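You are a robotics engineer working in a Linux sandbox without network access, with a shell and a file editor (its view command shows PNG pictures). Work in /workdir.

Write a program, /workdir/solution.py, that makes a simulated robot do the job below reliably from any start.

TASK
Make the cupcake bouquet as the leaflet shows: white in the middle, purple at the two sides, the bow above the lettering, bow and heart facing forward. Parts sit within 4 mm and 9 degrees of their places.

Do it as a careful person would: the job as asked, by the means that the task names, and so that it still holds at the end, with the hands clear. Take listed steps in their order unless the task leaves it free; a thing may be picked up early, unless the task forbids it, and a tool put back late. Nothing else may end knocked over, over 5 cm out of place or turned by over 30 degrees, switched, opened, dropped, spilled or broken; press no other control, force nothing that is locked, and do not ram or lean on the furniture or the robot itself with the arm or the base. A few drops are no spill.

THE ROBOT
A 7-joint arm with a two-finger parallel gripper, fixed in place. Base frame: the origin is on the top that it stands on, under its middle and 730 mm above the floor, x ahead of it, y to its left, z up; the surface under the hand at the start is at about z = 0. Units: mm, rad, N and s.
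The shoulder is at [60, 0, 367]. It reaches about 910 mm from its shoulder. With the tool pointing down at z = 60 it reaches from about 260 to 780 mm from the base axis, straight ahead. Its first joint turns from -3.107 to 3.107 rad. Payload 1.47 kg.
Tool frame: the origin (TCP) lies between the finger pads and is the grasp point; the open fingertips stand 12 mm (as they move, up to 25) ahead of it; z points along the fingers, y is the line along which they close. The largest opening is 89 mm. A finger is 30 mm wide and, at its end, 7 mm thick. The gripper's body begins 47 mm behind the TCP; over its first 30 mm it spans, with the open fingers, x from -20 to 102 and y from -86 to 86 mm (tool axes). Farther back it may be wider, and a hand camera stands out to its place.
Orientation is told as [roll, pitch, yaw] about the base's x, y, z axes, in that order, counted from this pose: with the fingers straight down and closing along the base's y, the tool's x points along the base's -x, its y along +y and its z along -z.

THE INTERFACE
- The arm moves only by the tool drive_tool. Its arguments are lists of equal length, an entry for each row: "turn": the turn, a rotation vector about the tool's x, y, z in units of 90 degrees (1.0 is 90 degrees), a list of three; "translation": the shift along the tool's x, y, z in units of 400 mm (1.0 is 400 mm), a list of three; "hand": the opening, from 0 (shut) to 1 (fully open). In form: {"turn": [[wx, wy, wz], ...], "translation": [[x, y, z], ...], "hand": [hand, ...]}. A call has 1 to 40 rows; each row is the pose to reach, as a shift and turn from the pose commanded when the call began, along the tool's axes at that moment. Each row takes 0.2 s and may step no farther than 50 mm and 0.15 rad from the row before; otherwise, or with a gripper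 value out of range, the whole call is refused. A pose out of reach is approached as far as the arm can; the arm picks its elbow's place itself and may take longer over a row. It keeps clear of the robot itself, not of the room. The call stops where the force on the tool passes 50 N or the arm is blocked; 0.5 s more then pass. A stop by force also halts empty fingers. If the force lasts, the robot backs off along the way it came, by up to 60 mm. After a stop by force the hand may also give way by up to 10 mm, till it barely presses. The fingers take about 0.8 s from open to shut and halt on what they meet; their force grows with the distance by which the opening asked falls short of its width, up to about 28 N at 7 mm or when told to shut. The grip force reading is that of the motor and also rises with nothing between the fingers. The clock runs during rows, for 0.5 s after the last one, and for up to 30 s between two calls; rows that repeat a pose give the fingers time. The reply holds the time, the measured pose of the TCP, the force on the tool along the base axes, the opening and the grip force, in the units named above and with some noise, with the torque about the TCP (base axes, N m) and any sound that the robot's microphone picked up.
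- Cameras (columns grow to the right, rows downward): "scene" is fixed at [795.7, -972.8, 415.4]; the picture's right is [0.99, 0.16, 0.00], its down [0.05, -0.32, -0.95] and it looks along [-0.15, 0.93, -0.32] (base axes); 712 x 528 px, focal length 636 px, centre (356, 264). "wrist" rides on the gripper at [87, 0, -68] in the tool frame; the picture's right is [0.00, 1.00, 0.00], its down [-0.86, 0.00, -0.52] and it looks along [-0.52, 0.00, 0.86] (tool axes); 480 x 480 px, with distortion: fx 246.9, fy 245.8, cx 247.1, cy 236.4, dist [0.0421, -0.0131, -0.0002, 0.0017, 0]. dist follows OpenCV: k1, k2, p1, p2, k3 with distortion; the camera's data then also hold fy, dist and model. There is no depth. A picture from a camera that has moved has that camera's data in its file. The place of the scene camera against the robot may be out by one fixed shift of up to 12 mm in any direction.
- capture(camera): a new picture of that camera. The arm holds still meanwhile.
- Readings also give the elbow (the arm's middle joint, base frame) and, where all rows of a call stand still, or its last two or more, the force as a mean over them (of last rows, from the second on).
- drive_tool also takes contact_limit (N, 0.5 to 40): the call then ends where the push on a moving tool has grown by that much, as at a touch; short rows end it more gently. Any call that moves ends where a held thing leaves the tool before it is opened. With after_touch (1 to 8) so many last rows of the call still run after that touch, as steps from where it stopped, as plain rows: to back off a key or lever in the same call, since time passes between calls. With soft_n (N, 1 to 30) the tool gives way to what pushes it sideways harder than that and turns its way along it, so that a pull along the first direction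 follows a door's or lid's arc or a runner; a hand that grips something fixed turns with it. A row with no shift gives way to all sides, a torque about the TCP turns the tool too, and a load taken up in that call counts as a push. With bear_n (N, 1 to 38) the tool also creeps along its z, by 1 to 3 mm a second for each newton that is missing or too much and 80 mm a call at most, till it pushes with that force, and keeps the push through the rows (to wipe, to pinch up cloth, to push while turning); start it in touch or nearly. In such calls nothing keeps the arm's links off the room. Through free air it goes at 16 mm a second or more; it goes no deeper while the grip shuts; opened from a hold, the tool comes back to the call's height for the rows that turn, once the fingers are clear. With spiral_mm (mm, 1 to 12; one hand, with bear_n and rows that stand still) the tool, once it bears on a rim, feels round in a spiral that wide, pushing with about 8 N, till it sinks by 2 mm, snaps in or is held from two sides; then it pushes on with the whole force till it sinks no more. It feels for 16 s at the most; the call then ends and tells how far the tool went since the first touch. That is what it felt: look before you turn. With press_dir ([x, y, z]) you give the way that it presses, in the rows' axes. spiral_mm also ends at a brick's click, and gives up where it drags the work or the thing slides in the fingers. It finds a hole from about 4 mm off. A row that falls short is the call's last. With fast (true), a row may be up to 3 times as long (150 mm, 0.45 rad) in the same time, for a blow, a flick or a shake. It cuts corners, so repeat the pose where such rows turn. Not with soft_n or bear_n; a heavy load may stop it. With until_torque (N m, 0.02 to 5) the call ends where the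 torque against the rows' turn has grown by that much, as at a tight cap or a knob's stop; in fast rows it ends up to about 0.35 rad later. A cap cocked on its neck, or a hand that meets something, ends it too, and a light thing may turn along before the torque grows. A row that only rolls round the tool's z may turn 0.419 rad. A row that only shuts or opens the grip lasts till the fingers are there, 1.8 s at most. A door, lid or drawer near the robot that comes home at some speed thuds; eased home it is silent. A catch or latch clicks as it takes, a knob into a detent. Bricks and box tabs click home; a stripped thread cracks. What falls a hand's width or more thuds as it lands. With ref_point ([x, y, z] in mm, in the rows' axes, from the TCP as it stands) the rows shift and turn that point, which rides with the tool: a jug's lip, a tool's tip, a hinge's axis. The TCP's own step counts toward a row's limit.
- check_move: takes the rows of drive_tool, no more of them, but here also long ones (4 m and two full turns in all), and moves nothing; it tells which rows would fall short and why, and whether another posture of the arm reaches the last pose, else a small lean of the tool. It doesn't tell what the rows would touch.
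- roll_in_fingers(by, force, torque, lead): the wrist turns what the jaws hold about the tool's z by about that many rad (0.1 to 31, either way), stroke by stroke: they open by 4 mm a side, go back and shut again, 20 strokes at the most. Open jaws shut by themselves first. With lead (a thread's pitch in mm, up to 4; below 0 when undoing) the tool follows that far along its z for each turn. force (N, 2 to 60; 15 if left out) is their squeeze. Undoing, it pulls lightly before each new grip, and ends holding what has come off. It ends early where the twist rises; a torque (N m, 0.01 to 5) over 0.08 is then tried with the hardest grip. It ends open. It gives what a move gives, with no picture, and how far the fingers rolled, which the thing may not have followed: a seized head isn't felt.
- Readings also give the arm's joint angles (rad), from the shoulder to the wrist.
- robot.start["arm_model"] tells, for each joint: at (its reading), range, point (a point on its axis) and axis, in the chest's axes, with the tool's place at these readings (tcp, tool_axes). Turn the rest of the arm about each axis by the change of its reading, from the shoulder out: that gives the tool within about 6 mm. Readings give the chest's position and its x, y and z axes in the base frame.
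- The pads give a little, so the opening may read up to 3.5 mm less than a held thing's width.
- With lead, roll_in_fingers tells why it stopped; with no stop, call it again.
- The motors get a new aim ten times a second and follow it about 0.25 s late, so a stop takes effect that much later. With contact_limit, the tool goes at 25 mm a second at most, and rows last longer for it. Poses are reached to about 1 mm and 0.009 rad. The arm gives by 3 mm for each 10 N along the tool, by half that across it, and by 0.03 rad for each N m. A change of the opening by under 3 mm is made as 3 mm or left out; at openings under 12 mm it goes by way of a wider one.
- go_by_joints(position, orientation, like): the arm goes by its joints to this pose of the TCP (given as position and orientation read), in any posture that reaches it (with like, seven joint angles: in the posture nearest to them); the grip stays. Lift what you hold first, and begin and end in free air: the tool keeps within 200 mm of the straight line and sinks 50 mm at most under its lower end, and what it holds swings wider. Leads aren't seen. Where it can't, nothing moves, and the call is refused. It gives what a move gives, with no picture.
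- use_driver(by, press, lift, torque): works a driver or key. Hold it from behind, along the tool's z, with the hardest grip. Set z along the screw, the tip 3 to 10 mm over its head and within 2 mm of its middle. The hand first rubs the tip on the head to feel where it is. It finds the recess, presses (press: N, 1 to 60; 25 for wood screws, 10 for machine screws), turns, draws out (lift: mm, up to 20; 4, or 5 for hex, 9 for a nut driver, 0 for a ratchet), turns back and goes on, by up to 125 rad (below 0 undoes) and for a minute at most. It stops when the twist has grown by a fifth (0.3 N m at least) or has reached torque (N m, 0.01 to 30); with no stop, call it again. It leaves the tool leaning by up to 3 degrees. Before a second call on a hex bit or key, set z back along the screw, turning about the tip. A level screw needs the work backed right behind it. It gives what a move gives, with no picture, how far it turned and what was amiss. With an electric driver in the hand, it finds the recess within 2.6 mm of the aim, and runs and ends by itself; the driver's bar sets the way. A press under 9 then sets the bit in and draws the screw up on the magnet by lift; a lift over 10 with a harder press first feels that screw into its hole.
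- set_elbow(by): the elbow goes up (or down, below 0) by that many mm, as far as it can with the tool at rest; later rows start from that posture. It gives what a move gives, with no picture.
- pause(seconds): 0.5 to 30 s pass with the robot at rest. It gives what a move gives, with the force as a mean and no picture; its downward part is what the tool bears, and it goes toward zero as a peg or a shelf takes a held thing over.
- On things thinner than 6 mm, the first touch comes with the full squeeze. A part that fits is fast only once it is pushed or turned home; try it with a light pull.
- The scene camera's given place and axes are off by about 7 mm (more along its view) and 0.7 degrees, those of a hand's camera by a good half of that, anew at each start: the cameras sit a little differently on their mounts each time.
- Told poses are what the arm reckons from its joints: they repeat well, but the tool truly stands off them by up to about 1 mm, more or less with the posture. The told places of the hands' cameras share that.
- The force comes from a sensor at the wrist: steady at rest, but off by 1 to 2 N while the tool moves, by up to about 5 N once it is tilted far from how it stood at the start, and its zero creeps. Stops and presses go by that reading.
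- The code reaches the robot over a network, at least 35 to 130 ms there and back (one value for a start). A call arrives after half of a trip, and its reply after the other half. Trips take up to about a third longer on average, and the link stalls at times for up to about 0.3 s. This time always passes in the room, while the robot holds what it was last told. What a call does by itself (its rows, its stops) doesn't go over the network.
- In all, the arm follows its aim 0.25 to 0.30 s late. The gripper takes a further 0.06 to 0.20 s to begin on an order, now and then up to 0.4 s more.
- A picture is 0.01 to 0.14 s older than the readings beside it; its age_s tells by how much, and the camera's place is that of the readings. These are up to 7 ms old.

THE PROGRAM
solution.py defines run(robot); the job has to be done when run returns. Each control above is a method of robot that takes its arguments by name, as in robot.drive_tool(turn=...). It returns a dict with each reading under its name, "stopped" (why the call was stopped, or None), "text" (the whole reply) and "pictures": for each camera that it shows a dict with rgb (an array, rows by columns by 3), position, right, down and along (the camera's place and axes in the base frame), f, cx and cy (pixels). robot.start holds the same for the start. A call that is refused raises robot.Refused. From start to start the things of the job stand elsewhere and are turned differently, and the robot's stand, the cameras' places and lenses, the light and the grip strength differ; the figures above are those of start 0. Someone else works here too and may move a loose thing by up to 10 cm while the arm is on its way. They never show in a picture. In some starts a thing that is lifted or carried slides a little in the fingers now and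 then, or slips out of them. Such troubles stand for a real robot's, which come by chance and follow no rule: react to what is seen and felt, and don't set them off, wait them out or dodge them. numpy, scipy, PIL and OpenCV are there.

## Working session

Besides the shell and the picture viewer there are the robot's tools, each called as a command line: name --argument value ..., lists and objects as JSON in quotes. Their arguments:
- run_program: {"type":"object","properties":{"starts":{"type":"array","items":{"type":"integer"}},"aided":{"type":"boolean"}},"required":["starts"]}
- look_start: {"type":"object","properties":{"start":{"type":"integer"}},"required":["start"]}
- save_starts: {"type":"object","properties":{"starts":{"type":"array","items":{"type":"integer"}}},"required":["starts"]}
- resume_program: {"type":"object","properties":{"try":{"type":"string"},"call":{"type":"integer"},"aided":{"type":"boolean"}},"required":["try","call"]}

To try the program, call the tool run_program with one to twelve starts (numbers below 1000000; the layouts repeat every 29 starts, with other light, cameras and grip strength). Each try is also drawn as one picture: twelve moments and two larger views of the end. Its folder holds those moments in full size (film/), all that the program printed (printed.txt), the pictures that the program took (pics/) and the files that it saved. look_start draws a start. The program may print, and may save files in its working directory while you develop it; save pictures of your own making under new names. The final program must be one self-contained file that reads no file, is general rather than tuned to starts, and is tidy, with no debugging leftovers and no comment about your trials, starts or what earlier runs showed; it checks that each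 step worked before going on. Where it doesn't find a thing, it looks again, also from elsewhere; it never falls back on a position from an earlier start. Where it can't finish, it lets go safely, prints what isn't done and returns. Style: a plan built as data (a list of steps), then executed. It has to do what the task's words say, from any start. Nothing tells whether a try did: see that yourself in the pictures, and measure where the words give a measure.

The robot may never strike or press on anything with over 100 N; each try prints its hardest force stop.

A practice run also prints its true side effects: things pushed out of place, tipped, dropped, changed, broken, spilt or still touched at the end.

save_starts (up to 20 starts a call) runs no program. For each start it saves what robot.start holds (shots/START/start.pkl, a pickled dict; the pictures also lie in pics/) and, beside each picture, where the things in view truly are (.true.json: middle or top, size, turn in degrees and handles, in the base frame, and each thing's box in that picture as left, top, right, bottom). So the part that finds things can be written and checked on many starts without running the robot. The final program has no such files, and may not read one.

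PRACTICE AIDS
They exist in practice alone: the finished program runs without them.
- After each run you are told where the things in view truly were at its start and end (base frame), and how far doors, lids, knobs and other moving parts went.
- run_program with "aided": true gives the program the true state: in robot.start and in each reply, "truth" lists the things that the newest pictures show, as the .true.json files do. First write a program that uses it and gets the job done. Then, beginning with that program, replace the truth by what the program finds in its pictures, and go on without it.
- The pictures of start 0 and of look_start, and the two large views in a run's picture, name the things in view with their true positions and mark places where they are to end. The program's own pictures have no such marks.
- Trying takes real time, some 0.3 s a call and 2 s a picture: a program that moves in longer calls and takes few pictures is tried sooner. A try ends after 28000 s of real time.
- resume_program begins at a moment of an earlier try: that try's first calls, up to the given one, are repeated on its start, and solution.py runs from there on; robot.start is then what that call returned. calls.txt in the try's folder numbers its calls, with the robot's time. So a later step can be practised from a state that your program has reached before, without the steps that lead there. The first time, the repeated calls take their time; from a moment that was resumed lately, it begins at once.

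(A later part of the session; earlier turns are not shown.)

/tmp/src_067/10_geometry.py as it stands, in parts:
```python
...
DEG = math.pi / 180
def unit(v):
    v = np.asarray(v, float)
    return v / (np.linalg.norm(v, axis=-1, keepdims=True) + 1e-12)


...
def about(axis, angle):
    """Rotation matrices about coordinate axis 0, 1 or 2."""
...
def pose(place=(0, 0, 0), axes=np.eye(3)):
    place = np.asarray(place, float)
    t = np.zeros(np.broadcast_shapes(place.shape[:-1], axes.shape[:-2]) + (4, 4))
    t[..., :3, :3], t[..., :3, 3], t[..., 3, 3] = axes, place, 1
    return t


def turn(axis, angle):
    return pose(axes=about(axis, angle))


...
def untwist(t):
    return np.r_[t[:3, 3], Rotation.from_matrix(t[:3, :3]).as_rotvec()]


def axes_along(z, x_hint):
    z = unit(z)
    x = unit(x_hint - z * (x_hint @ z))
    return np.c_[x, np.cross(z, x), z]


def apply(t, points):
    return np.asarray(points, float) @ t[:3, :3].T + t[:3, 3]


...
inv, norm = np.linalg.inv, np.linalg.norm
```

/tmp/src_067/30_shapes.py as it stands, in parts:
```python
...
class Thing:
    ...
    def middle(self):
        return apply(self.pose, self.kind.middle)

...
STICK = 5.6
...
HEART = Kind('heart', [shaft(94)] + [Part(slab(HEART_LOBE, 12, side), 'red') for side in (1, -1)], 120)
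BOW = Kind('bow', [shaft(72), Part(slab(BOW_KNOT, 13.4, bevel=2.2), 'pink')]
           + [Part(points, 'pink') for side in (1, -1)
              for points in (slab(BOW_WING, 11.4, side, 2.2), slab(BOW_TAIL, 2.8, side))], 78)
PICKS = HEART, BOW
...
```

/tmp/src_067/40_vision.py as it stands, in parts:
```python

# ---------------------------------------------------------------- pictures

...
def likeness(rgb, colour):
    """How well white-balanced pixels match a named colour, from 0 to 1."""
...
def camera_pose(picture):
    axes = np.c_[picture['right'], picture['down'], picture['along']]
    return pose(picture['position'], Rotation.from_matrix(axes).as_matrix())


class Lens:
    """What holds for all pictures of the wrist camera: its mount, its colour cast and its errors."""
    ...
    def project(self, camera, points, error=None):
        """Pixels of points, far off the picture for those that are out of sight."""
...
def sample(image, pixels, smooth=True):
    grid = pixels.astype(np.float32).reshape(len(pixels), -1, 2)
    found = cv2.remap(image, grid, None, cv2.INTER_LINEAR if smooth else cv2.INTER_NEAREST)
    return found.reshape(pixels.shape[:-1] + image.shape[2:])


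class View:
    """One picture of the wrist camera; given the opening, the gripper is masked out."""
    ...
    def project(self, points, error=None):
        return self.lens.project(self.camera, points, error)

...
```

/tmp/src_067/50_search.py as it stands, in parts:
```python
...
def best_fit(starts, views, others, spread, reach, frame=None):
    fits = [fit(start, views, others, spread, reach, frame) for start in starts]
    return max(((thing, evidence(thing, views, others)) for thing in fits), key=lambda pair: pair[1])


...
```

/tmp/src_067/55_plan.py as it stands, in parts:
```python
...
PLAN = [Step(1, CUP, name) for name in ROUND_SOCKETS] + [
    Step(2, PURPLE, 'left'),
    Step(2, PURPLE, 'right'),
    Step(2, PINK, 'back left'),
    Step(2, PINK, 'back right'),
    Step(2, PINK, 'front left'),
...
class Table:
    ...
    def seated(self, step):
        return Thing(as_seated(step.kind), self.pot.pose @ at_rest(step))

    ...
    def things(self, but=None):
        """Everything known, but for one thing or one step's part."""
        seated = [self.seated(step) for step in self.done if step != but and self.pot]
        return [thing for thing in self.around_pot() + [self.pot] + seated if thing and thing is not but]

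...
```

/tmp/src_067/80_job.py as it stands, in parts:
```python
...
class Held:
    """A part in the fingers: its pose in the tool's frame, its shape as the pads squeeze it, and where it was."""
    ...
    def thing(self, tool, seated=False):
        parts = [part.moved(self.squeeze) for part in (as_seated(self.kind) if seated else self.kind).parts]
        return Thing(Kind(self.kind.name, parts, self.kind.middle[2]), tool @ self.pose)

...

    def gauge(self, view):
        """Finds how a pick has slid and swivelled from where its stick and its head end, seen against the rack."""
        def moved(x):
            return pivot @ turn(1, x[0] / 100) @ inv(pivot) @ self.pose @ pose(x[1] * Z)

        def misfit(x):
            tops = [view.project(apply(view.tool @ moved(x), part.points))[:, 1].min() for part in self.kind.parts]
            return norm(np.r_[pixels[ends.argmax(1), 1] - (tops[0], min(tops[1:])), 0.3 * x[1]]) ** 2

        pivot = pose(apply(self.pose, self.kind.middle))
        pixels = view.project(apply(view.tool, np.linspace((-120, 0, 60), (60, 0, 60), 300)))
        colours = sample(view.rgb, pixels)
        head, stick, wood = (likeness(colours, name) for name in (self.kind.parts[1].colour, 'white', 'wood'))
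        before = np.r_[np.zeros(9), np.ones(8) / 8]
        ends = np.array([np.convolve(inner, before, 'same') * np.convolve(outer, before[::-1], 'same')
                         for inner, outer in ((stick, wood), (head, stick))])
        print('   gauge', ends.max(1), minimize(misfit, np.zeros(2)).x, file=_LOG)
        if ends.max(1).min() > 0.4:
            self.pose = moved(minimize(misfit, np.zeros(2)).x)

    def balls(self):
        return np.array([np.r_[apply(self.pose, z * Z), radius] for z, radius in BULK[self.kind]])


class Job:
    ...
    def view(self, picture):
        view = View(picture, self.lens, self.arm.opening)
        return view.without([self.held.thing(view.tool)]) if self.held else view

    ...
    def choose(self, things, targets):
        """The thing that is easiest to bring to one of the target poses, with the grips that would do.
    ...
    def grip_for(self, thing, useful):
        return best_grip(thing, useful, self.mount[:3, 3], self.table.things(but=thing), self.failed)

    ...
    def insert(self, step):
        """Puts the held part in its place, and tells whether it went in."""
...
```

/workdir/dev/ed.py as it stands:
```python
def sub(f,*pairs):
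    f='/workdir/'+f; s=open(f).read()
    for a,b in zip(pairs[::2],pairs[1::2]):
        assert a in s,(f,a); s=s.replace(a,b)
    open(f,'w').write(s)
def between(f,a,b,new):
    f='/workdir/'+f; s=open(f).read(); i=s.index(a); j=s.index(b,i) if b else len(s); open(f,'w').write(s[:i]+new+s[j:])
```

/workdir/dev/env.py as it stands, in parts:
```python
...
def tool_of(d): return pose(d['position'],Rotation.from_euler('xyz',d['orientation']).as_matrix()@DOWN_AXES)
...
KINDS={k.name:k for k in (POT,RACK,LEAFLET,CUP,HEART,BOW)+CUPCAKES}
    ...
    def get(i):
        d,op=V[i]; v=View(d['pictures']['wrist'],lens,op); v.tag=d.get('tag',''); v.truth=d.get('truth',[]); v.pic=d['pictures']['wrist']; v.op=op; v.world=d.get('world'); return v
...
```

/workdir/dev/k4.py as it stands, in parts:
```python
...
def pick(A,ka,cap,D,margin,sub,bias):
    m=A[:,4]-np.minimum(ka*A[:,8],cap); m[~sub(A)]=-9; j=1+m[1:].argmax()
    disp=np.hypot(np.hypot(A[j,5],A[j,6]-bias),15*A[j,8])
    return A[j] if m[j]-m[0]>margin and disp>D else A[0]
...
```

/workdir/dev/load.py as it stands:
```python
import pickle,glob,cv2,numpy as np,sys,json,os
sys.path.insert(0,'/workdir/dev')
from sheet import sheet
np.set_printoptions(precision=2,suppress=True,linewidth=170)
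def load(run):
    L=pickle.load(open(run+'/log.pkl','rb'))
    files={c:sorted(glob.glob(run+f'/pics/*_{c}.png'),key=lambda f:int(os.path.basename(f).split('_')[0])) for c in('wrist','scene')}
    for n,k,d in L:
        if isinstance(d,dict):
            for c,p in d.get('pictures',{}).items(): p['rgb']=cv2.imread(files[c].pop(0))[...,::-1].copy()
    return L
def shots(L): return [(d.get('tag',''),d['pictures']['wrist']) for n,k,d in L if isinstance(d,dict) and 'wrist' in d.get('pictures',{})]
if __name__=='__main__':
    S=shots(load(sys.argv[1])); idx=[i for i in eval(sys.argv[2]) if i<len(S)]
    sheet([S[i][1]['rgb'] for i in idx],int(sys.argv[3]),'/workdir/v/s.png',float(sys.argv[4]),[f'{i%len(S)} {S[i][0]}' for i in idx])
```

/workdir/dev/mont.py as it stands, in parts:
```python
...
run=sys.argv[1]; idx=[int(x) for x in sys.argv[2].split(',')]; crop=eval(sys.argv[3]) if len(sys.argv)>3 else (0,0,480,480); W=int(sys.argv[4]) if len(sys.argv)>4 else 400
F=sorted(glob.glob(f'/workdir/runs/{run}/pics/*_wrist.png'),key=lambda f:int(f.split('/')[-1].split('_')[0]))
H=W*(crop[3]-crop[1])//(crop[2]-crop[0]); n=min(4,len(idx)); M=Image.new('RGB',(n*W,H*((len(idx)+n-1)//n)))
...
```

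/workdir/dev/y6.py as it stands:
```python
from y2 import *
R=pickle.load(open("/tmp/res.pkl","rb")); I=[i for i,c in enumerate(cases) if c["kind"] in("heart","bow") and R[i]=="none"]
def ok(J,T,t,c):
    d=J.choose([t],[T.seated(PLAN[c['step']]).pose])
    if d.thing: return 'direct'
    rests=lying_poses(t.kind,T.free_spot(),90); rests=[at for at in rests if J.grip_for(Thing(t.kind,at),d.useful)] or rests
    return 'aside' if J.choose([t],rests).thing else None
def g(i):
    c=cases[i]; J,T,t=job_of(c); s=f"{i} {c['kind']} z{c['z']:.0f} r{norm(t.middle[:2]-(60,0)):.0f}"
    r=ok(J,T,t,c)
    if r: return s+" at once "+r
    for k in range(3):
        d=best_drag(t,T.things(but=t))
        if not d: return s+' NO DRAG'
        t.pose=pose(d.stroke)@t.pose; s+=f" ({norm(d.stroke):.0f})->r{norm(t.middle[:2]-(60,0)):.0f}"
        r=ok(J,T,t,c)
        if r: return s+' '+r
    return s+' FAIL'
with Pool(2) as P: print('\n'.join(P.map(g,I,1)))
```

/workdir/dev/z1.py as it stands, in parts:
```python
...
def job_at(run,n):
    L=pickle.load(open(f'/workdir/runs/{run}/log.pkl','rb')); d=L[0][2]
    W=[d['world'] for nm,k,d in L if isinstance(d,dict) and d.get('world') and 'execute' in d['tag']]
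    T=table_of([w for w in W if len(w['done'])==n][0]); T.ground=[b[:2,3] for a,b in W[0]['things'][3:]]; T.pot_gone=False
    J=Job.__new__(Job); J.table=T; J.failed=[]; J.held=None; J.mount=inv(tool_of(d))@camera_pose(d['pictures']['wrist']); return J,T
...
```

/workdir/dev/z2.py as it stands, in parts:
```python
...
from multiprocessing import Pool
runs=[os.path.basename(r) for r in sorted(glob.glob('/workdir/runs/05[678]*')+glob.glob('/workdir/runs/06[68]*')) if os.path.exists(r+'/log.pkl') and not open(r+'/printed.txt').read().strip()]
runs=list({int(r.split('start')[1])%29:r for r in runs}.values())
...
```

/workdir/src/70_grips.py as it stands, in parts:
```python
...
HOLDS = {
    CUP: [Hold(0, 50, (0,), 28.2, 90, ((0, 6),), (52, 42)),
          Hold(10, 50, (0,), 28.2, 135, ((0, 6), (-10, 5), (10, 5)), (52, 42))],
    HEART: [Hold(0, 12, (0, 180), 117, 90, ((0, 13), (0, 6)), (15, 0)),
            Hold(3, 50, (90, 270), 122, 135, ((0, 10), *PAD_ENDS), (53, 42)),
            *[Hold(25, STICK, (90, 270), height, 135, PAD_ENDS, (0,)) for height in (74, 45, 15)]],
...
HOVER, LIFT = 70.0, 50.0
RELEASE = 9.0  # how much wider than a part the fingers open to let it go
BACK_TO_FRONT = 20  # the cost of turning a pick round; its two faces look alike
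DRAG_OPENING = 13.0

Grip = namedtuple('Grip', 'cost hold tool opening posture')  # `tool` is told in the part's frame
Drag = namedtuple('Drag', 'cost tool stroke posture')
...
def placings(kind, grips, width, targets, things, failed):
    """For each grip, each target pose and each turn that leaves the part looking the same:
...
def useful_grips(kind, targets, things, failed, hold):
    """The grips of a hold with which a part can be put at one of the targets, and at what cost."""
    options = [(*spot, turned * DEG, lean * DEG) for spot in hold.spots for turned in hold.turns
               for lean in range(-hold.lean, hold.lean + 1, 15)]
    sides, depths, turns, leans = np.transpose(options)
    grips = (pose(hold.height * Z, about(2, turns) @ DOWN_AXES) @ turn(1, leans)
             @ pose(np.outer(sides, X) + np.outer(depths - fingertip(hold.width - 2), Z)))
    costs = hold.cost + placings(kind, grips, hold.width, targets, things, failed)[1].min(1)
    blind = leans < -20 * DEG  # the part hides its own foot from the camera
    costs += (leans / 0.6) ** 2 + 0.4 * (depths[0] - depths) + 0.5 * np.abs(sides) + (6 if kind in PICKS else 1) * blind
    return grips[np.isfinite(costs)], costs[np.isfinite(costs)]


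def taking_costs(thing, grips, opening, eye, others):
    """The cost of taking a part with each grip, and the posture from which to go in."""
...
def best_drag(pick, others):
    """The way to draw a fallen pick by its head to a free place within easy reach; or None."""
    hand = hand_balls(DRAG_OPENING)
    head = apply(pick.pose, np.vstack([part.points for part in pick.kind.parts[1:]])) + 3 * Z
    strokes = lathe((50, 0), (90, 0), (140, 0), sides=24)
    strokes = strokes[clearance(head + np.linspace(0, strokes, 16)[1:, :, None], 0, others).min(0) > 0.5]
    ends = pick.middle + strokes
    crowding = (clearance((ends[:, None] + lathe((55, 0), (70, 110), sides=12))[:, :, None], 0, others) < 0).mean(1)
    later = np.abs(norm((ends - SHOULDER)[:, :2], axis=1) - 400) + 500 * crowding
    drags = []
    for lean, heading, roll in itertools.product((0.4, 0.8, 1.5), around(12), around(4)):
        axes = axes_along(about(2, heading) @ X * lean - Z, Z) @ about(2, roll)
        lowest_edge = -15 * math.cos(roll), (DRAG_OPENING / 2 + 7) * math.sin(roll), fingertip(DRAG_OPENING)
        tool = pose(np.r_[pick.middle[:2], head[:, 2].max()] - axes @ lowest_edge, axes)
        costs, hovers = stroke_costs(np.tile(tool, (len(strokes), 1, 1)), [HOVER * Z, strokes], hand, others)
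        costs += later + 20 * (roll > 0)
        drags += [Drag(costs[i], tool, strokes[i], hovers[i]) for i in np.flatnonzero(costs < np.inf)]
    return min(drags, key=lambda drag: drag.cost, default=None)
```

```bash
cd /workdir && python3 - <<'E'
import sys; sys.path.insert(0,'dev')
import ed
ed.sub('src/70_grips.py',"[HOVER * Z, strokes], hand, others)","[-HOVER * axes[:, 2], strokes], hand, others)")
E
awk 'length>120' src/70_grips.py; cd dev && time python3 z2.py "[0,1,5,8,14,17,18,20,27,33,44,58,59,63,67]"; sed -i 's/^with Pool(2) as P: print(.*/with Pool(2) as P: print("\\n".join(r for r in P.map(g,I,1) if "DRAG" in r or "FAIL" in r))/' y6.py; python3 y6.py
```

```text
15
0 bow r217 d148 [3.5s] (140)->r310 d237 direct 23
1 bow r530 d107 [2.5s] (140)->r404 d198 direct 19
5 bow r278 d97 [2.3s] (140)->r380 d189 direct 24
8 bow r260 d110 [3.0s] (140)->r316 d232 aside
14 bow r537 d98 [2.3s] (90)->r468 d128 aside
17 bow r488 d133 [3.9s] (90)->r400 d185 direct 19
18 bow r512 d106 [2.7s] (140)->r410 d224 direct 20
20 bow r312 d109 [2.7s] (140)->r401 d183 aside
27 bow r483 d97 [2.0s] (140)->r454 d177 direct 23
33 bow r322 d95 [1.9s] (140)->r409 d194 direct 23
44 bow r201 d103 [2.1s] (140)->r279 d144 aside
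58 heart r515 d152 [2.3s] (50)->r543 d150 aside
59 bow r322 d123 [3.5s] (140)->r413 d221 direct 22
63 bow r198 d118 [2.5s] (140)->r276 d152 direct 45
67 heart r248 d104 [2.6s] (140)->r387 d193 direct 21
Counter()
16 heart z0 r852 NO DRAG
74 heart z0 r861 NO DRAG
407 heart z8 r752 NO DRAG
499 heart z8 r681 (50)->r649 (50)->r671 (50)->r649 FAIL
real	0m58.530s
user	1m48.353s
sys	0m3.798s
```

```bash
cd /workdir && sed -n '1,30p;62,212p' src/40_vision.py; sed -n '72,76p' src/50_search.py; cat > dev/z3.py <<'E'
from env import *
D=[]
for r in sorted(glob.glob('/workdir/runs/0[3-6]*')):
    if not os.path.exists(r+'/log.pkl'): continue
    try: L=pickle.load(open(r+'/log.pkl','rb'))
    except Exception: continue
    F=sorted(glob.glob(r+'/pics/*_wrist.png'),key=lambda f:int(os.path.basename(f).split('_')[0]))
    P=[i for i,(n,k,d) in enumerate(L) if isinstance(d,dict) and 'wrist' in d.get('pictures',{})]
    if len(F)<len(P): continue
    F=F[len(F)-len(P):]; op=89; mount=None; tool=None
    for i,(n,k,d) in enumerate(L):
        if not isinstance(d,dict): continue
        op=d.get('opening',op)
        if 'position' in d: tool=tool_of(d)
        if i in P and mount is None and tool is not None: mount=inv(tool)@camera_pose(d['pictures']['wrist'])
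        w=d.get('world')
        if w and w.get('held') and w['held'][0] in('heart','bow') and w.get('cast') is not None:
            D.append(dict(run=os.path.basename(r),call=i,file=F[P.index(i)],pic=d['pictures']['wrist'],op=op,mount=mount,w=w,tag=d['tag']))
pickle.dump(D,open('/tmp/heldpicks.pkl','wb')); print(len(D))
def lean(d):
    a=d['w']['held'][1][:3,2]; return int(round(math.degrees(math.atan2(-a[0],-a[2]))/15)*15)
C=Counter((d['w']['held'][0],'edge' if d['op']>30 else 'face' if d['op']>8 else 'stick',lean(d)) for d in D if 'take' in d['tag']); print(sorted(C.items()))
E
cd dev; python3 z3.py
```

```text
# ---------------------------------------------------------------- pictures

COLOURS = {  # hue and its spread in degrees, then the saturations from which it counts at all and in full
    'green': (138, 30, 0.12, 0.3), 'olive': (90, 22, 0.18, 0.3), 'leaf': (120, 45, 0.14, 0.26),
    'pink': (335, 20, 0.12, 0.3), 'red': (357, 13, 0.4, 0.58), 'purple': (272, 27, 0.12, 0.28),
    'wood': (35, 15, 0.28, 0.45), 'golden': (44, 24, 0.25, 0.62)}


def ramp(x, zero, one):
    return np.clip((x - zero) / (one - zero), 0, 1)


def likeness(rgb, colour):
    """How well white-balanced pixels match a named colour, from 0 to 1."""
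    pixels = np.ascontiguousarray(rgb, np.float32).reshape(1, -1, 3)
    hue, saturation, value = cv2.cvtColor(pixels, cv2.COLOR_RGB2HSV)[0].T.reshape((3,) + rgb.shape[:-1])
    if colour == 'white':
        return ramp(saturation, 0.33, 0.21) * ramp(value, 55, 85)
    if colour == 'black':
        return ramp(saturation, 0.4, 0.28) * ramp(value, 130, 60)
    centre, spread, low, high = COLOURS[colour]
    off = np.abs((hue - centre + 180) % 360 - 180)
    match = ramp(off, spread + 5, spread - 5) * ramp(saturation, low, high) * ramp(saturation * value, 5, 10)
    if colour == 'green':  # against the light, the leaves on a cup look almost black
        return np.maximum(match, 0.8 * ramp(value, 70, 55) * ramp(off, 90, 60) * ramp(saturation, 0.03, 0.08))
    return match


                         y * gain + 2 * p2 * x * y + p1 * (r + 2 * y * y)], -1)
        return bent * self.focal * (1 + error[6]) + self.centre + error[7:9]


def gripper_shapes(opening):
    """Convex pieces, in tool axes, of what the wrist camera sees of the gripper."""
    half, tip = opening / 2, fingertip(opening)
    end = block((-15, 15), (half, half + 8), [tip])
    root = block((-15, 15), (half, half + 12), [tip - 40])
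    joint = block((-16, 16), (half, half + 24), (tip - 38, tip - 62))
    knuckle = block((-16, 16), (half + 20, half + 46), (tip - 72, tip - 95))
    side = [np.r_[end, root], np.r_[joint, knuckle], np.r_[joint, block((-16, 16), (8, 30), [-50])]]
    return side + [points * (1, -1, 1) for points in side] + [block((-24, 26), (-75, 75), (-46, -68))]


def sample(image, pixels, smooth=True):
    grid = pixels.astype(np.float32).reshape(len(pixels), -1, 2)
    found = cv2.remap(image, grid, None, cv2.INTER_LINEAR if smooth else cv2.INTER_NEAREST)
    return found.reshape(pixels.shape[:-1] + image.shape[2:])


class View:
    """One picture of the wrist camera; given the opening, the gripper is masked out."""

    def __init__(self, picture, lens, opening=None):
        self.lens, self.camera = lens, camera_pose(picture)
        self.eye = self.camera[:3, 3]
        self.tool = self.camera @ inv(lens.mount)
        self.rgb = cv2.GaussianBlur(picture['rgb'].astype(np.float32), (0, 0), 0.6) / lens.cast
        free = np.ones(self.rgb.shape[:2], np.uint8)
        for points in gripper_shapes(opening) if opening is not None else ():
            self.paint(free, apply(self.tool, points), 0)
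        self.free = cv2.erode(free, np.ones((3, 3)), borderValue=0)

    def project(self, points, error=None):
        return self.lens.project(self.camera, points, error)

    def paint(self, canvas, points, value):
        """Paints as much of a convex piece as lies before the camera."""
        depth = (points - self.eye) @ self.camera[:3, 2] - 5
        front, back = depth > 0, depth <= 0
        share = depth[front, None] / (depth[front, None] - depth[back])
        cuts = points[front, None] + (points[back] - points[front, None]) * share[..., None]
        if front.any():
            pixels = self.project(np.r_[points[front], cuts.reshape(-1, 3)])
            cv2.fillConvexPoly(canvas, cv2.convexHull(np.round(pixels * 16).astype(np.int32)), value, shift=4)

    def shows(self, point):
        return bool(sample(self.free, self.project(point[None]), smooth=False)[0])

    def without(self, things):
        """The same view with these things masked out."""
        view = copy.copy(self)
        view.free = self.free.copy()
        for thing in things:
            for part in thing.kind.parts:
                self.paint(view.free, apply(thing.pose, part.points), 0)
        view.free = cv2.erode(view.free, np.ones((5, 5)))
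        return view

    def layers(self, thing, others):
        """Which part each pixel shows: 0 if unknown, 1 for the background, 2 + i for part i of the thing."""
        sight = thing.middle - self.eye
        stack = []
        for other in [thing] + others:
            line = other.middle - self.eye
            if angle_between(sight, line) > 1.3 * (thing.kind.radius / norm(sight) + other.kind.radius / norm(line)):
                continue
            rank, top = 0, Z if other.tilt < 50 * DEG else -other.axis * np.sign(other.axis @ line)
            for i, part in enumerate(other.kind.parts):
                centre = apply(other.pose, part.centre)
                if part.facing is None:
                    rank = other.middle[2] + (centre - other.middle) @ top - 0.3 * norm(centre - self.eye) + part.layer
                elif unit(self.eye - centre) @ other.pose[:3, :3] @ part.facing < 0.1 + 2.5 / part.radius:
                    continue
                stack.append((rank, 2 + i if other is thing else 0, apply(other.pose, part.points)))
        canvas, begun = np.ones_like(self.free), False
        for _, label, points in sorted(stack, key=lambda entry: entry[0]):
            begun = begun or label > 0
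            if begun:
                self.paint(canvas, points, label)
        return canvas * self.free


# ---------------------------------------------------------------- fitting shapes to pictures

Edges = namedtuple('Edges', 'view points normals pixels found')


def outline(view, thing, part):
    """Points along a part's outline, in the thing's frame, with their outward directions in the picture."""
    pixels = view.project(apply(thing.pose, part.points))
    ring = cv2.convexHull(pixels.astype(np.float32), returnPoints=False)[:, 0]
    after = np.roll(ring, -1)
    sides = pixels[after] - pixels[ring]
    ends = np.r_[0, np.cumsum(norm(sides, axis=1) + 1e-9)]
    count = int(np.clip(ends[-1] / 3, 14, 70))
    side, share = np.divmod(np.interp((np.arange(count) + 0.5) / count * ends[-1], ends, np.arange(len(ends))), 1)
    side, share = side.astype(int), share[:, None]
    points = part.points[ring[side]] * (1 - share) + part.points[after[side]] * share
    return points, unit(sides[side, ::-1] * (1, -1))


def edge_strength(profiles, colour):
    """How much each place on colour profiles, running outward in half pixels, looks like a part's edge."""
    slope = profiles[:, 5:-3] - profiles[:, 3:-5]
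    if colour == 'hollow':
        return np.maximum(slope[..., 1], 0) * likeness(profiles[:, 6:-2], 'green') * 2
    match, contrast = likeness(profiles, colour), norm(slope, axis=2)
    if colour in COLOURS:
        tint = np.cos(COLOURS[colour][0] * DEG - around(3))
        contrast = np.maximum(0.3 * contrast - slope @ tint, 0.2 * contrast)
    return contrast * np.maximum(match[:, :-8] - match[:, 8:] * (0.85 if colour == 'white' else 1), 0)


def find_edges(view, thing, others, reach):
    """Seeks the visible outline of a thing up to `reach` mm from where its pose puts it."""
    canvas = view.layers(thing, others)
    colours = np.array(['unknown', 'background'] + [str(part.colour) for part in thing.kind.parts])
    span = max(2.0, reach * view.lens.focal[0] / norm(thing.middle - view.eye))
    steps = np.arange(-round(2 * span) - 4, round(2 * span) + 5) / 2
    rows = [(np.zeros((0, 3)), np.zeros((0, 2)), np.zeros((0, 2)), np.zeros(0, bool))]
    for i, part in enumerate(thing.kind.parts):
        if not part.traced:
            continue
        points, normals = outline(view, thing, part)
        pixels = view.project(apply(thing.pose, points))
        inside, outside = (sample(canvas, pixels + normals * s, smooth=False) for s in (-1.0, 2.5))
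        own = (inside == 2 + i) | ((inside == 3 + i) & (colours[inside] == 'hollow'))
        seen = own & (outside > 0) & (colours[outside] != part.colour) & (colours[outside] != 'hollow')
        if part.colour == 'hollow':
            seen &= outside > 1  # a rim thinner than this is not resolved
        if not seen.any():
            continue
        points, normals, pixels = points[seen], normals[seen], pixels[seen]
        strength = edge_strength(sample(view.rgb, pixels[:, None] + normals[:, None] * steps[:, None]), part.colour)
        before, peak, after = strength[:, :-2], strength[:, 1:-1], strength[:, 2:]
        worth = np.sqrt(peak) * (peak >= before) * (peak >= after) * (peak > 1.5) / (1 + (steps[5:-5] / span) ** 2)
        best = np.arange(len(points)), worth.argmax(1)
        offset = steps[5:-5][best[1]] + (after - before)[best] / np.maximum(4 * (2 * peak - before - after)[best], 1e-3)
        found = worth[best] > 0
        rows.append((points, normals, pixels + normals * (offset * found)[:, None], found))
    return Edges(view, *(np.concatenate(column) for column in zip(*rows)))


def misses(edges, at, error=None):
    """How many pixels the edges that were found lie off the outline of a thing at the given pose."""
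    return np.concatenate([((e.view.project(apply(at, e.points), error) - e.pixels) * e.normals).sum(1)[e.found]
                           for e in edges] + [np.zeros(0)])


def best_fit(starts, views, others, spread, reach, frame=None):
    fits = [fit(start, views, others, spread, reach, frame) for start in starts]
    return max(((thing, evidence(thing, views, others)) for thing in fits), key=lambda pair: pair[1])


1366
[(('bow', 'edge', -75), 1), (('bow', 'edge', -60), 2), (('bow', 'edge', -45), 2), (('bow', 'edge', -30), 1), (('bow', 'edge', -15), 6), (('bow', 'edge', 45), 1), (('bow', 'face', -60), 5), (('bow', 'face', -45), 9), (('bow', 'face', -30), 18), (('bow', 'face', -15), 28), (('bow', 'face', 0), 42), (('bow', 'face', 15), 22), (('bow', 'stick', -60), 2), (('bow', 'stick', 0), 3), (('bow', 'stick', 15), 1), (('bow', 'stick', 30), 1), (('heart', 'edge', -90), 2), (('heart', 'edge', -75), 1), (('heart', 'edge', 75), 1), (('heart', 'face', -60), 1), (('heart', 'face', -45), 18), (('heart', 'face', -30), 41), (('heart', 'face', -15), 54), (('heart', 'face', 0), 20), (('heart', 'face', 15), 10), (('heart', 'face', 30), 1), (('heart', 'stick', -90), 2), (('heart', 'stick', -30), 2), (('heart', 'stick', -15), 6), (('heart', 'stick', 15), 2), (('heart', 'stick', 30), 1)]
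```

```bash
cd /workdir && cat > dev/z4.py <<'E'
from env import *
from multiprocessing import Pool
D=pickle.load(open('/tmp/heldpicks.pkl','rb'))
def lean(d):
    a=d['w']['held'][1][:3,2]; return int(round(math.degrees(math.atan2(-a[0],-a[2]))/15)*15)
def view_of(d):
    p=dict(d['pic'],rgb=cv2.imread(d['file'])[...,::-1].copy()); lens=Lens(p,d['mount']); lens.error=d['w']['error']; lens.cast=d['w']['cast']
    v=View(p,lens,d['op']); v.pic=p; return v
def key(d): return (d['w']['held'][0],'edge' if d['op']>30 else 'face' if d['op']>8 else 'stick',lean(d))
def f(i):
    d=D[i]; v=view_of(d); k=KINDS[d['w']['held'][0]]; t=Thing(k,v.tool@d['w']['held'][1])
    if key(d)[1]=='face':
        starts=[Thing(k,t.pose@pose(k.middle)@turn(1,a)@pose(-k.middle)) for a in (-.2,-.1,0,.1,.2)]; spread=(4,.4,4,.005,.1,.005)
    else:
        starts=[Thing(k,t.pose@pose(k.middle)@turn(1,a)@pose(-k.middle)) for a in (-.2,0,.2)]; spread=(1,4,4,.1,.1,.05)
    s,score=best_fit(starts,[v],[],spread,6); rel=inv(t.pose)@s.pose
    return np.r_[score,apply(rel,k.middle)-k.middle,untwist(rel)[3:]/DEG,rel[:3,3]]
if __name__=='__main__':
    pairs=[(i,i+1) for i,d in enumerate(D[:-1]) if 'take' in d['tag'] and D[i+1]['run']==d['run'] and 'insert' in D[i+1]['tag'] and key(d)[1]!='stick' and (d['run']>'053' or key(d)[1]=='edge')]
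    with Pool(2) as P: R=np.array(P.map(f,[i for p in pairs for i in p],4)).reshape(-1,2,10)
    pickle.dump((pairs,R),open('/tmp/pairs.pkl','wb'))
    for k in sorted({key(D[p[0]]) for p in pairs}):
        I=[j for j,p in enumerate(pairs) if key(D[p[0]])==k]
        if k[1]=='face':
            dd=R[I,1]-R[I,0]
            print(k,len(I),'score',np.median(R[I,1,0]).round(2),'tip x abs',np.percentile(R[I,1,7],(5,25,50,75,95)).round(1),'diff',np.percentile(dd[:,7],(5,25,50,75,95)).round(1),'mid diff',np.percentile(norm(dd[:,1:4],axis=1),(50,75,95)).round(1))
        else:
            for j in I: print(k,D[pairs[j][0]]['run'],R[j,1].round(1))
E
cd dev; time python3 z4.py
```

```text
('bow', 'edge', -75) 041_start27 [ 0.9 -0.2 -0.2 -1.4 -0.3 -1.  -0.4  1.2 -0.7 -1.4]
('bow', 'edge', -60) 040_start27 [ 0.7  0.5 -0.6  0.6 -0.1  0.2  0.3  0.3 -0.8  0.6]
('bow', 'edge', -60) 061_start150 [ 0.9 -0.2 -1.2  3.6 -3.6  0.3 -0.2 -0.6 -6.1  3.7]
('bow', 'edge', -45) 054_start120 [ 0.8  0.3 -0.5 -0.1  1.6 -8.   0.7 11.1  1.7  0.7]
('bow', 'edge', -45) 055_start149 [ 0.7 -0.2 -0.3  0.8 -0.8  1.1 -0.1 -1.7 -1.4  0.9]
('bow', 'edge', -30) 055_start180 [ 0.7 -0.2  1.3  1.2 -0.   0.3  0.6 -0.7  1.2  1.2]
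('bow', 'edge', -15) 054_start130 [ 0.9  0.2 -0.1 -0.7 -0.2  0.4 -0.5 -0.4 -0.3 -0.7]
('bow', 'edge', -15) 055_start156 [ 0.9 -0.   0.3 -0.6  0.3 -0.4  0.2  0.5  0.7 -0.6]
('bow', 'edge', -15) 055_start159 [ 0.9  0.3  0.2 -0.5  1.1  0.4 -0.  -0.3  1.7 -0.5]
('bow', 'edge', -15) 056_start101 [ 0.9  0.1  0.3 -1.4  0.2  0.8 -0.3 -1.   0.5 -1.4]
('bow', 'edge', -15) 056_start98 [ 0.8 -0.1  0.8 -0.4  0.1  0.5  0.4 -0.8  0.8 -0.3]
('bow', 'edge', -15) 066_start185 [ 0.8 -0.   1.  -1.5  1.1  0.6  0.3 -0.9  2.5 -1.5]
('bow', 'edge', 45) 054_start127 [ 0.8  0.2  0.2  0.1 -0.5  0.   0.7  0.2 -0.5  0.1]
('bow', 'face', -60) 1 score 0.89 tip x abs [-10.9 -10.9 -10.9 -10.9 -10.9] diff [-29.7 -29.7 -29.7 -29.7 -29.7] mid diff [5.1 5.1 5.1]
('bow', 'face', -45) 8 score 0.66 tip x abs [-15.9 -10.6  -3.1   2.4   6.7] diff [-15.6  -5.6  -0.9   2.2   5.3] mid diff [1.4 1.8 2.2]
('bow', 'face', -30) 8 score 0.85 tip x abs [-14.2 -13.3  -8.5  -3.2   8.2] diff [-16.4 -10.9  -4.6   0.4   6. ] mid diff [0.8 1.8 2.8]
('bow', 'face', -15) 7 score 0.87 tip x abs [-7.1 -3.6 -2.1  1.3  5.9] diff [-14.6 -11.2  -4.4  -0.4   3. ] mid diff [3.3 3.9 4.6]
('bow', 'face', 0) 21 score 0.79 tip x abs [-2.3 -1.1 -0.3  0.   0.6] diff [-0.9 -0.5 -0.3 -0.   0.1] mid diff [0.4 0.5 0.7]
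('bow', 'face', 15) 10 score 0.8 tip x abs [-0.5 -0.2  0.2  0.5  0.7] diff [-0.6 -0.2 -0.1  0.4  0.6] mid diff [0.4 1.  1.2]
('heart', 'edge', -90) 040_start27 [ 0.8  0.3 -0.6  0.1 -0.1  0.2 -0.1 -0.1 -0.8  0.1]
('heart', 'edge', -90) 066_start185 [ 0.7 -0.3 -2.9 -0.1  3.6  0.  -0.6 -0.2  4.8  0.2]
('heart', 'edge', -75) 065_start150 [ 0.8  0.6 -0.8  0.5  0.5  0.1  0.   0.5  0.3  0.5]
('heart', 'edge', 75) 061_start150 [  0.8  -0.3   4.3   3.   -8.5  -0.2  -0.9   0.  -13.4   4.4]
('heart', 'face', -60) 1 score 0.54 tip x abs [2.1 2.1 2.1 2.1 2.1] diff [1.6 1.6 1.6 1.6 1.6] mid diff [3.7 3.7 3.7]
('heart', 'face', -45) 7 score 0.61 tip x abs [-32.8 -25.8 -11.5  11.5  24.3] diff [-19.9 -11.4  -8.6  14.9  32.7] mid diff [1.3 1.5 6.3]
('heart', 'face', -30) 21 score 0.68 tip x abs [-11.9  -2.3   0.6   5.6  22.3] diff [-14.2  -6.1   1.   12.3  20.3] mid diff [1.5 2.2 3.1]
('heart', 'face', -15) 23 score 0.78 tip x abs [-3.1 -0.9 -0.3  0.   1. ] diff [-3.1  0.2  0.4  0.7  1.5] mid diff [0.6 1.  9. ]
('heart', 'face', 0) 9 score 0.65 tip x abs [-3.4 -0.8  0.   1.   1.3] diff [-3.4 -0.8 -0.7 -0.4  0.6] mid diff [1.3 2.  3.5]
('heart', 'face', 15) 3 score 0.82 tip x abs [-9.9 -6.  -1.2  0.8  2.4] diff [-8.6 -5.  -0.5  0.1  0.6] mid diff [3.5 6.5 8.8]
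('heart', 'face', 30) 1 score 0.83 tip x abs [0.2 0.2 0.2 0.2 0.2] diff [-0.2 -0.2 -0.2 -0.2 -0.2] mid diff [1.1 1.1 1.1]
real	0m37.289s
user	1m3.657s
sys	0m0.824s
```

```bash
cd /workdir && python3 - <<'E'
import sys; sys.path.insert(0,'dev')
import ed
ed.sub('src/70_grips.py',"""    blind = leans < -20 * DEG  # the part hides its own foot from the camera
    costs += (leans / 0.6) ** 2 + 0.4 * (depths[0] - depths) + 0.5 * np.abs(sides) + (6 if kind in PICKS else 1) * blind
""","""    costs += (leans / 0.6) ** 2 + 0.4 * (depths[0] - depths) + 0.5 * np.abs(sides)
    costs += STICK_HIDDEN * (leans > 0) if kind in PICKS else CAMERA_LOW * (leans < -20 * DEG)
""","""BACK_TO_FRONT = 20  # the cost of turning a pick round; its two faces look alike
""","""BACK_TO_FRONT = 20  # the cost of turning a pick round; its two faces look alike
STICK_HIDDEN = 15  # the cost of a lean at which a pick's head hides its stick from the camera
CAMERA_LOW = 1  # the cost of the opposite lean, for the other parts
""")
E
cat > dev/z5.py <<'E'
from z1 import *
from multiprocessing import Pool
runs=[os.path.basename(r) for r in sorted(glob.glob('/workdir/runs/05[3-8]*')+glob.glob('/workdir/runs/06[68]*')) if os.path.exists(r+'/log.pkl') and not open(r+'/printed.txt').read().strip()]
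runs=dict(sorted({int(r.split('start')[1])%29:r for r in runs}.items()))
def g(l):
    s=f'{l:2d}'
    for kind,n in((HEART,14),(BOW,15)):
        J,T=job_at(runs[l],n); t=[t for t in T.loose if t.kind is kind][0]; tg=[T.seated(PLAN[n]).pose]
        d=J.choose([t],tg); g=J.grip_for(t,d.useful); e,c,h=placings(kind,g.tool[None],g.hold.width,tg,T.things(),[])
        s+=f' | {kind.name} cost {d.cost:4.1f} w{g.hold.width} lean {math.asin(-g.tool[2,0])/DEG:3.0f} {"flip" if c[0].argmin() else "    "} r{norm(t.middle[:2]-(60,0)):.0f}'
    return s
with Pool(2) as P: print('\n'.join(P.map(g,runs,1)))
E
cd dev; python3 z5.py
```

```text
 0 | heart cost  1.6 w12 lean  -0      r322 | bow cost  2.6 w14 lean  15      r312
 1 | heart cost  1.7 w12 lean  15      r714 | bow cost  3.5 w14 lean  30      r647
 2 | heart cost  8.6 w12 lean  45      r858 | bow cost  3.2 w14 lean  30      r787
 3 | heart cost  2.1 w12 lean  30      r812 | bow cost  6.7 w14 lean  15      r742
 4 | heart cost  3.5 w12 lean  30      r713 | bow cost  9.1 w55 lean  45      r638
 5 | heart cost  1.7 w12 lean  15      r768 | bow cost  4.6 w14 lean  -0      r698
 6 | heart cost  2.2 w12 lean  30      r775 | bow cost 25.5 w14 lean  45 flip r711
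 7 | heart cost  2.2 w12 lean  30      r781 | bow cost  3.1 w14 lean  -0      r712
 8 | heart cost  1.1 w12 lean  -0      r673 | bow cost  1.6 w14 lean  -0      r613
 9 | heart cost  2.2 w12 lean  15      r770 | bow cost  1.7 w14 lean  -0      r701
10 | heart cost  6.5 w12 lean  45      r866 | bow cost  7.9 w14 lean  45      r794
11 | heart cost  2.1 w12 lean  30      r790 | bow cost  8.2 w55 lean  45      r727
12 | heart cost  1.7 w12 lean  15      r761 | bow cost  1.8 w14 lean  -0      r693
13 | heart cost  1.8 w12 lean  15      r769 | bow cost  1.6 w14 lean  -0      r699
14 | heart cost  2.0 w12 lean  30      r779 | bow cost  7.3 w55 lean  30      r733
15 | heart cost  1.0 w12 lean  -0      r696 | bow cost  3.8 w14 lean  15      r628
16 | heart cost  1.8 w12 lean  15      r723 | bow cost  1.7 w14 lean  -0      r655
17 | heart cost  1.6 w12 lean  15      r406 | bow cost  2.1 w14 lean  -0      r390
18 | heart cost  2.6 w12 lean  30      r808 | bow cost  2.2 w14 lean  15      r740
19 | heart cost  1.5 w12 lean  15      r761 | bow cost  5.2 w14 lean  -0      r693
20 | heart cost 24.9 w12 lean  45 flip r852 | bow cost  5.5 w14 lean  30      r784
21 | heart cost  2.8 w12 lean  30      r804 | bow cost  5.9 w14 lean  45      r733
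22 | heart cost 10.6 w12 lean  15      r694 | bow cost  1.7 w14 lean  -0      r626
25 | heart cost  1.8 w12 lean  -0      r352 | bow cost  3.7 w14 lean  45      r336
26 | heart cost  3.5 w12 lean  30      r824 | bow cost  5.1 w14 lean  30      r750
27 | heart cost  1.9 w12 lean  15      r439 | bow cost  1.9 w14 lean  15      r409
28 | heart cost  1.8 w12 lean  15      r742 | bow cost  2.2 w14 lean  15      r680
```

```bash
cd /workdir && grep -n "STICK_HIDDEN" src/*.py | cut -c1-140 && cd dev && cat > z6.py <<'E'
exec(open('z5.py').read().split('def g(l)')[0])
import env
def g(a):
    l,kind,n=a; kind=KINDS[kind]; J,T=job_at(runs[l],n); t=[t for t in T.loose if t.kind is kind][0]; tg=[T.seated(PLAN[n]).pose]; s=f'{l} {kind.name}'
    for hold in HOLDS[kind][:2]:
        G,C=useful_grips(kind,tg,T.things(),[],hold)
        c=np.minimum(taking_costs(t,G,hold.width+16,J.mount[:3,3],T.things(but=t))[0],3+taking_costs(t,G,hold.width+8,J.mount[:3,3],T.things(but=t))[0])+C
        seen=set(); s+=f'\n   w{hold.width}:'
        for i in np.argsort(c):
            if not np.isfinite(c[i]): break
            cc=placings(kind,G[i][None],hold.width,tg,T.things(),[])[1][0]; k=(round(math.atan2(-G[i][2,0],-G[i][2,2])/DEG),int(cc.argmin()))
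            if k not in seen and len(seen)<6: seen.add(k); s+=f' {k[0]}{"F" if k[1] else ""}={c[i]:.0f}'
    return s
with Pool(2) as P: print('\n'.join(P.map(g,[(4,'bow',15),(6,'bow',15),(11,'bow',15),(14,'bow',15),(20,'heart',14),(22,'heart',14),(2,'heart',14),(10,'heart',14),(10,'bow',15)],1)))
E
python3 z6.py
```

```text
src/70_grips.py:30:STICK_HIDDEN = 15  # the cost of a lean at which a pick's head hides its stick from the camera
src/70_grips.py:132:    costs += STICK_HIDDEN * (leans > 0) if kind in PICKS else CAMERA_LOW * (leans < -20 * DEG)
4 bow
   w14: 15F=25 30F=26 45F=28 -15F=40 -30F=41 60F=42
   w55: 45=9 15=13 60=19 -45=24 -60=26 -15=28
6 bow
   w14: 45F=25 30F=29 15F=30 -45=31 60F=36 -60F=43
   w55: 45F=29 30F=29 60F=40 -30F=45 -45F=46 -60F=49
11 bow
   w14: 30F=23 15F=25 45F=25 -15F=38 -30F=39 -45F=40
   w55: 45=8 15=17 0=20 30=21 -15=27 30F=29
14 bow
   w14: 30F=23 15F=23 45F=24 -15F=38 -30F=38 -45F=39
   w55: 30=7 45=8 15=12 -15=26 -30=34 60F=41
20 heart
   w12: 45F=25 60F=34 -45F=39 -60F=42 -75F=48
   w50:
22 heart
   w12: 15=11 0=11 30F=23 -15=24 45F=27 60F=31
   w50: 15=12 60=12 30=12 0=14 90=15 45=15
2 heart
   w12: 45=9 -45=22 60F=32 -75=35 -60=36 -45F=43
   w50:
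10 heart
   w12: 45=6 -45=21 -60=24 60F=33 -60F=47 -75F=51
   w50:
10 bow
   w14: 45=8 30=8 -30=19 60=19 -45=22 30F=23
   w55:
```

```bash
cd /workdir && python3 - <<'E'
import sys; sys.path.insert(0,'dev')
import ed
ed.sub('src/70_grips.py',"BACK_TO_FRONT = 20","BACK_TO_FRONT = 30")
ed.between('src/80_job.py','    def gauge(self, view):','    def balls(self):','''    def gauged(self, view):
        """A pick as a view shows it, and whether the end of its stick stands out.

        Its outline tells how it has slid and, if held by its edges, rolled; the stick's end tells how it has swivelled.
        """
        def end_shows(pick):
            corners = view.project(apply(pick.pose, pick.kind.parts[0].points))
            along = unit(corners[::2].mean(0) - corners[1::2].mean(0))
            end = corners[np.argsort(corners @ along)[-2:]].mean(0)
            side = along[::-1] * (1, -1) * (norm(corners[::2] - end, axis=1).min() + 4)
            steps = np.outer(np.linspace(0.3, 4, 8), along)
            white = likeness(sample(view.rgb, end + [-steps, steps, side - steps, -side - steps]), 'white').mean(1)
            return white[0] * np.prod(1 - white[1:])

        start, edgewise = self.thing(view.tool), abs(self.pose[1, 0]) > 0.5 and self.hold.width > STICK
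        rolled = [Thing(self.kind, start.pose @ pose(self.kind.middle) @ turn(1, roll) @ pose(-self.kind.middle))
                  for roll in ((0, -0.2, 0.2) if edgewise else (0,))]
        frame = pose(start.middle, axes_along(start.middle - view.eye, view.tool[:3, 0]))
        if edgewise:
            slid, score = best_fit(rolled, [view], [], (1, 3, 3, 0.02, 0.1, 0.03), 6)
        else:
            slid, score = best_fit(rolled, [view], [], (4, 0.4, 1, 0.005, 0.005, 0.005), 6, frame)
        pivot = pose(slid.middle, view.tool[:3, :3])
        swivelled = max((Thing(self.kind, pivot @ turn(1, pitch) @ inv(pivot) @ slid.pose)
                         for pitch in np.linspace(-0.4, 0.4, 161)), key=end_shows)
        return slid, score, swivelled, end_shows(swivelled)

''')
E
cat > dev/z7.py <<'E'
from z4 import *
def held_of(d,at):
    k=KINDS[d['w']['held'][0]]; return Held(Thing(k,np.eye(4)),HOLDS[k][int(d['op']>30)],at,d['op'])
def f(a):
    i,pert=a; d=D[i]; v=view_of(d); k=KINDS[d['w']['held'][0]]; at=d['w']['held'][1]; t=Thing(k,v.tool@at); rng=np.random.default_rng(i*7+pert)
    if pert:
        c=pose(apply(at,k.middle)); at=pose(about(1,rng.uniform(0,6.3))@X*rng.uniform(2,6))@c@turn(1,rng.uniform(-.2,.2))@inv(c)@at
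        if d['op']>30: at=at@pose(k.middle)@turn(1,rng.uniform(-.15,.15))@pose(-k.middle)
    s,score,w,e=held_of(d,at).gauged(v)
    return np.r_[score,e,(inv(t.pose)@v.tool@at)[:3,3],(inv(t.pose)@s.pose)[:3,3],(inv(t.pose)@w.pose)[:3,3]]
if __name__=='__main__':
    pairs=[(i,i+1) for i,d in enumerate(D[:-1]) if 'take' in d['tag'] and D[i+1]['run']==d['run'] and 'insert' in D[i+1]['tag'] and key(d)[1]!='stick' and (key(d)[2]>=-15 or key(d)[1]=='edge')]
    with Pool(2) as P: R=np.array(P.map(f,[(i,p) for pr in pairs for i in pr for p in (0,1)],4)).reshape(-1,2,2,11)
    pickle.dump((pairs,R),open('/tmp/pairs.pkl','wb'))
    pc=lambda x: np.percentile(x,(0,10,50,90,100)).round(1) if len(x) else ''
    for k in sorted({key(D[p[0]]) for p in pairs}):
        I=[j for j,p in enumerate(pairs) if key(D[p[0]])==k]; c=int(k[1]=='edge')
        print(k,len(I))
        for w,nm in enumerate(('take ','hover')):
          for p in (0,1):
            r=R[I,w,p]; ok=r[:,1]>0.4
            if len(I)>2 or p==0 and w==1: print('  ',nm,p,'shown',ok.sum(),'slid',pc(r[:,5+c]),'swiv',pc(r[ok,8+c]),'across',pc(r[:,6-c])[[0,-1]])
E
cd dev; time python3 z7.py
```

```text
('bow', 'edge', -75) 1
   hover 0 shown 0 slid [-0.6 -0.6 -0.6 -0.6 -0.6] swiv  across [1.3 1.3]
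('bow', 'edge', -60) 2
   hover 0 shown 1 slid [-2.4 -2.2 -1.5 -0.9 -0.7] swiv [-0.3 -0.3 -0.3 -0.3 -0.3] across [-0.6  0.3]
('bow', 'edge', -45) 2
   hover 0 shown 0 slid [-0.9 -0.8 -0.4  0.1  0.2] swiv  across [-12.1  -2.1]
('bow', 'edge', -30) 1
   hover 0 shown 1 slid [0.9 0.9 0.9 0.9 0.9] swiv [1.7 1.7 1.7 1.7 1.7] across [-1. -1.]
('bow', 'edge', -15) 6
   take  0 shown 6 slid [-0.1  0.2  1.   1.6  1.9] swiv [-0.1 -0.   0.3  1.1  1.5] across [-0.9  0.6]
   take  1 shown 6 slid [-4.1 -2.   1.1  7.  11.6] swiv [-1.2 -0.8  0.2  1.4  1.5] across [-1.9  0.6]
   hover 0 shown 0 slid [-0.3  0.1  0.6  1.4  2. ] swiv  across [-0.9  0.6]
   hover 1 shown 0 slid [-3.8 -2.9  0.   4.6  6.9] swiv  across [-1.   0.7]
('bow', 'edge', 45) 1
   hover 0 shown 1 slid [-0.4 -0.4 -0.4 -0.4 -0.4] swiv [-1.1 -1.1 -1.1 -1.1 -1.1] across [0.2 0.2]
('bow', 'face', -15) 27
   take  0 shown 2 slid [-0.9 -0.6 -0.   0.6  0.8] swiv [1.  1.  1.  1.1 1.1] across [-0.5  0.6]
   take  1 shown 2 slid [-16.1  -9.5   4.1  10.8  13.4] swiv [1.7 1.7 2.  2.2 2.3] across [-0.5  0.4]
   hover 0 shown 0 slid [-3.4 -0.7 -0.   1.   3.9] swiv  across [-0.4  0.6]
   hover 1 shown 0 slid [-14.5 -10.1   0.8  12.2  17.1] swiv  across [-0.3  0.5]
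('bow', 'face', 0) 38
   take  0 shown 38 slid [-1.2 -0.6 -0.1  0.5  1.4] swiv [-1.4 -1.2 -0.1  0.8  1.4] across [-1.   0.9]
   take  1 shown 38 slid [-14.1 -10.1   1.3  11.9  16.6] swiv [-2.6 -2.  -0.3  1.3  2.5] across [-0.7  0.9]
   hover 0 shown 0 slid [-1.5 -0.7 -0.1  0.6  2.1] swiv  across [-1.1  1.2]
   hover 1 shown 0 slid [-15.5 -13.1  -0.8  11.3  13.3] swiv  across [-0.9  1.2]
('bow', 'face', 15) 21
   take  0 shown 21 slid [-0.5 -0.4  0.   0.4  0.8] swiv [-0.9 -0.5  0.2  1.3  2. ] across [-0.7  1.4]
   take  1 shown 21 slid [-12.6  -8.6   1.5  13.2  17.6] swiv [-2.2 -1.   0.8  2.6  4.1] across [-0.8  1.4]
   hover 0 shown 2 slid [-0.8 -0.5 -0.   0.5  1. ] swiv [-0.8 -0.6  0.2  1.   1.2] across [-0.9  1.1]
   hover 1 shown 2 slid [-14.7 -12.2   0.1  13.5  14.7] swiv [-0.9 -0.9 -0.6 -0.4 -0.3] across [-1.   0.4]
('heart', 'edge', -90) 2
   hover 0 shown 0 slid [-0.8 -0.8 -0.6 -0.4 -0.4] swiv  across [-0.4  0.2]
('heart', 'edge', -75) 1
   hover 0 shown 1 slid [0.3 0.3 0.3 0.3 0.3] swiv [0.3 0.3 0.3 0.3 0.3] across [0.5 0.5]
('heart', 'edge', 75) 1
   hover 0 shown 1 slid [1. 1. 1. 1. 1.] swiv [4.6 4.6 4.6 4.6 4.6] across [0.5 0.5]
('heart', 'face', -15) 46
   take  0 shown 46 slid [-1.8 -0.9  0.   0.9  2.1] swiv [-1.8 -1.3 -0.2  1.   1.5] across [-1.1  0.9]
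   take  1 shown 46 slid [-24.4 -19.3   2.8  18.1  25.5] swiv [-2.4 -1.4  0.2  1.3  3. ] across [-0.9  1. ]
   hover 0 shown 7 slid [-1.5 -0.8 -0.1  0.9  2.3] swiv [-1.7 -1.4  0.3  8.6 20.2] across [-0.8  0.8]
   hover 1 shown 5 slid [-25.3 -18.7  -0.4  20.4  25.3] swiv [-2.  -1.4  1.5 12.5 19.5] across [-0.7  1.2]
('heart', 'face', 0) 20
   take  0 shown 15 slid [-1.1 -0.5 -0.1  0.4  0.8] swiv [-1.1 -0.9  0.1  1.2  1.8] across [-1.   1.4]
   take  1 shown 15 slid [-21.  -12.9   2.5  18.6  22.4] swiv [-1.5 -1.3  0.1  1.8  2.9] across [-0.9  1.3]
   hover 0 shown 19 slid [-2.5 -1.8 -0.1  1.1  2.8] swiv [-2.5 -1.3 -0.   4.7  6.4] across [-1.   1.2]
   hover 1 shown 19 slid [-20.8 -20.4   2.4  19.1  23.4] swiv [-2.7 -1.5  0.7  4.4  7.9] across [-1.3  1.2]
('heart', 'face', 15) 8
   take  0 shown 4 slid [-0.9 -0.4  0.1  1.   1.5] swiv [-1.5 -1.4 -0.9 -0.3 -0.2] across [-0.2  0.8]
   take  1 shown 4 slid [-6.6 -6.3  6.8 16.6 20.3] swiv [-1.9 -0.7  2.   2.3  2.4] across [-0.2  0.5]
   hover 0 shown 8 slid [-1.5 -1.1 -0.1  0.7  0.8] swiv [-1.5 -0.6  0.6  1.9  2. ] across [-0.8  0.4]
   hover 1 shown 8 slid [-24.5 -23.2  -1.   16.5  17.8] swiv [-3.7 -1.5  0.8  2.3  3.5] across [-0.5  0.4]
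('heart', 'face', 30) 1
   hover 0 shown 1 slid [0.2 0.2 0.2 0.2 0.2] swiv [-1. -1. -1. -1. -1.] across [0.8 0.8]
real	0m51.942s
user	1m39.479s
sys	0m1.253s
```

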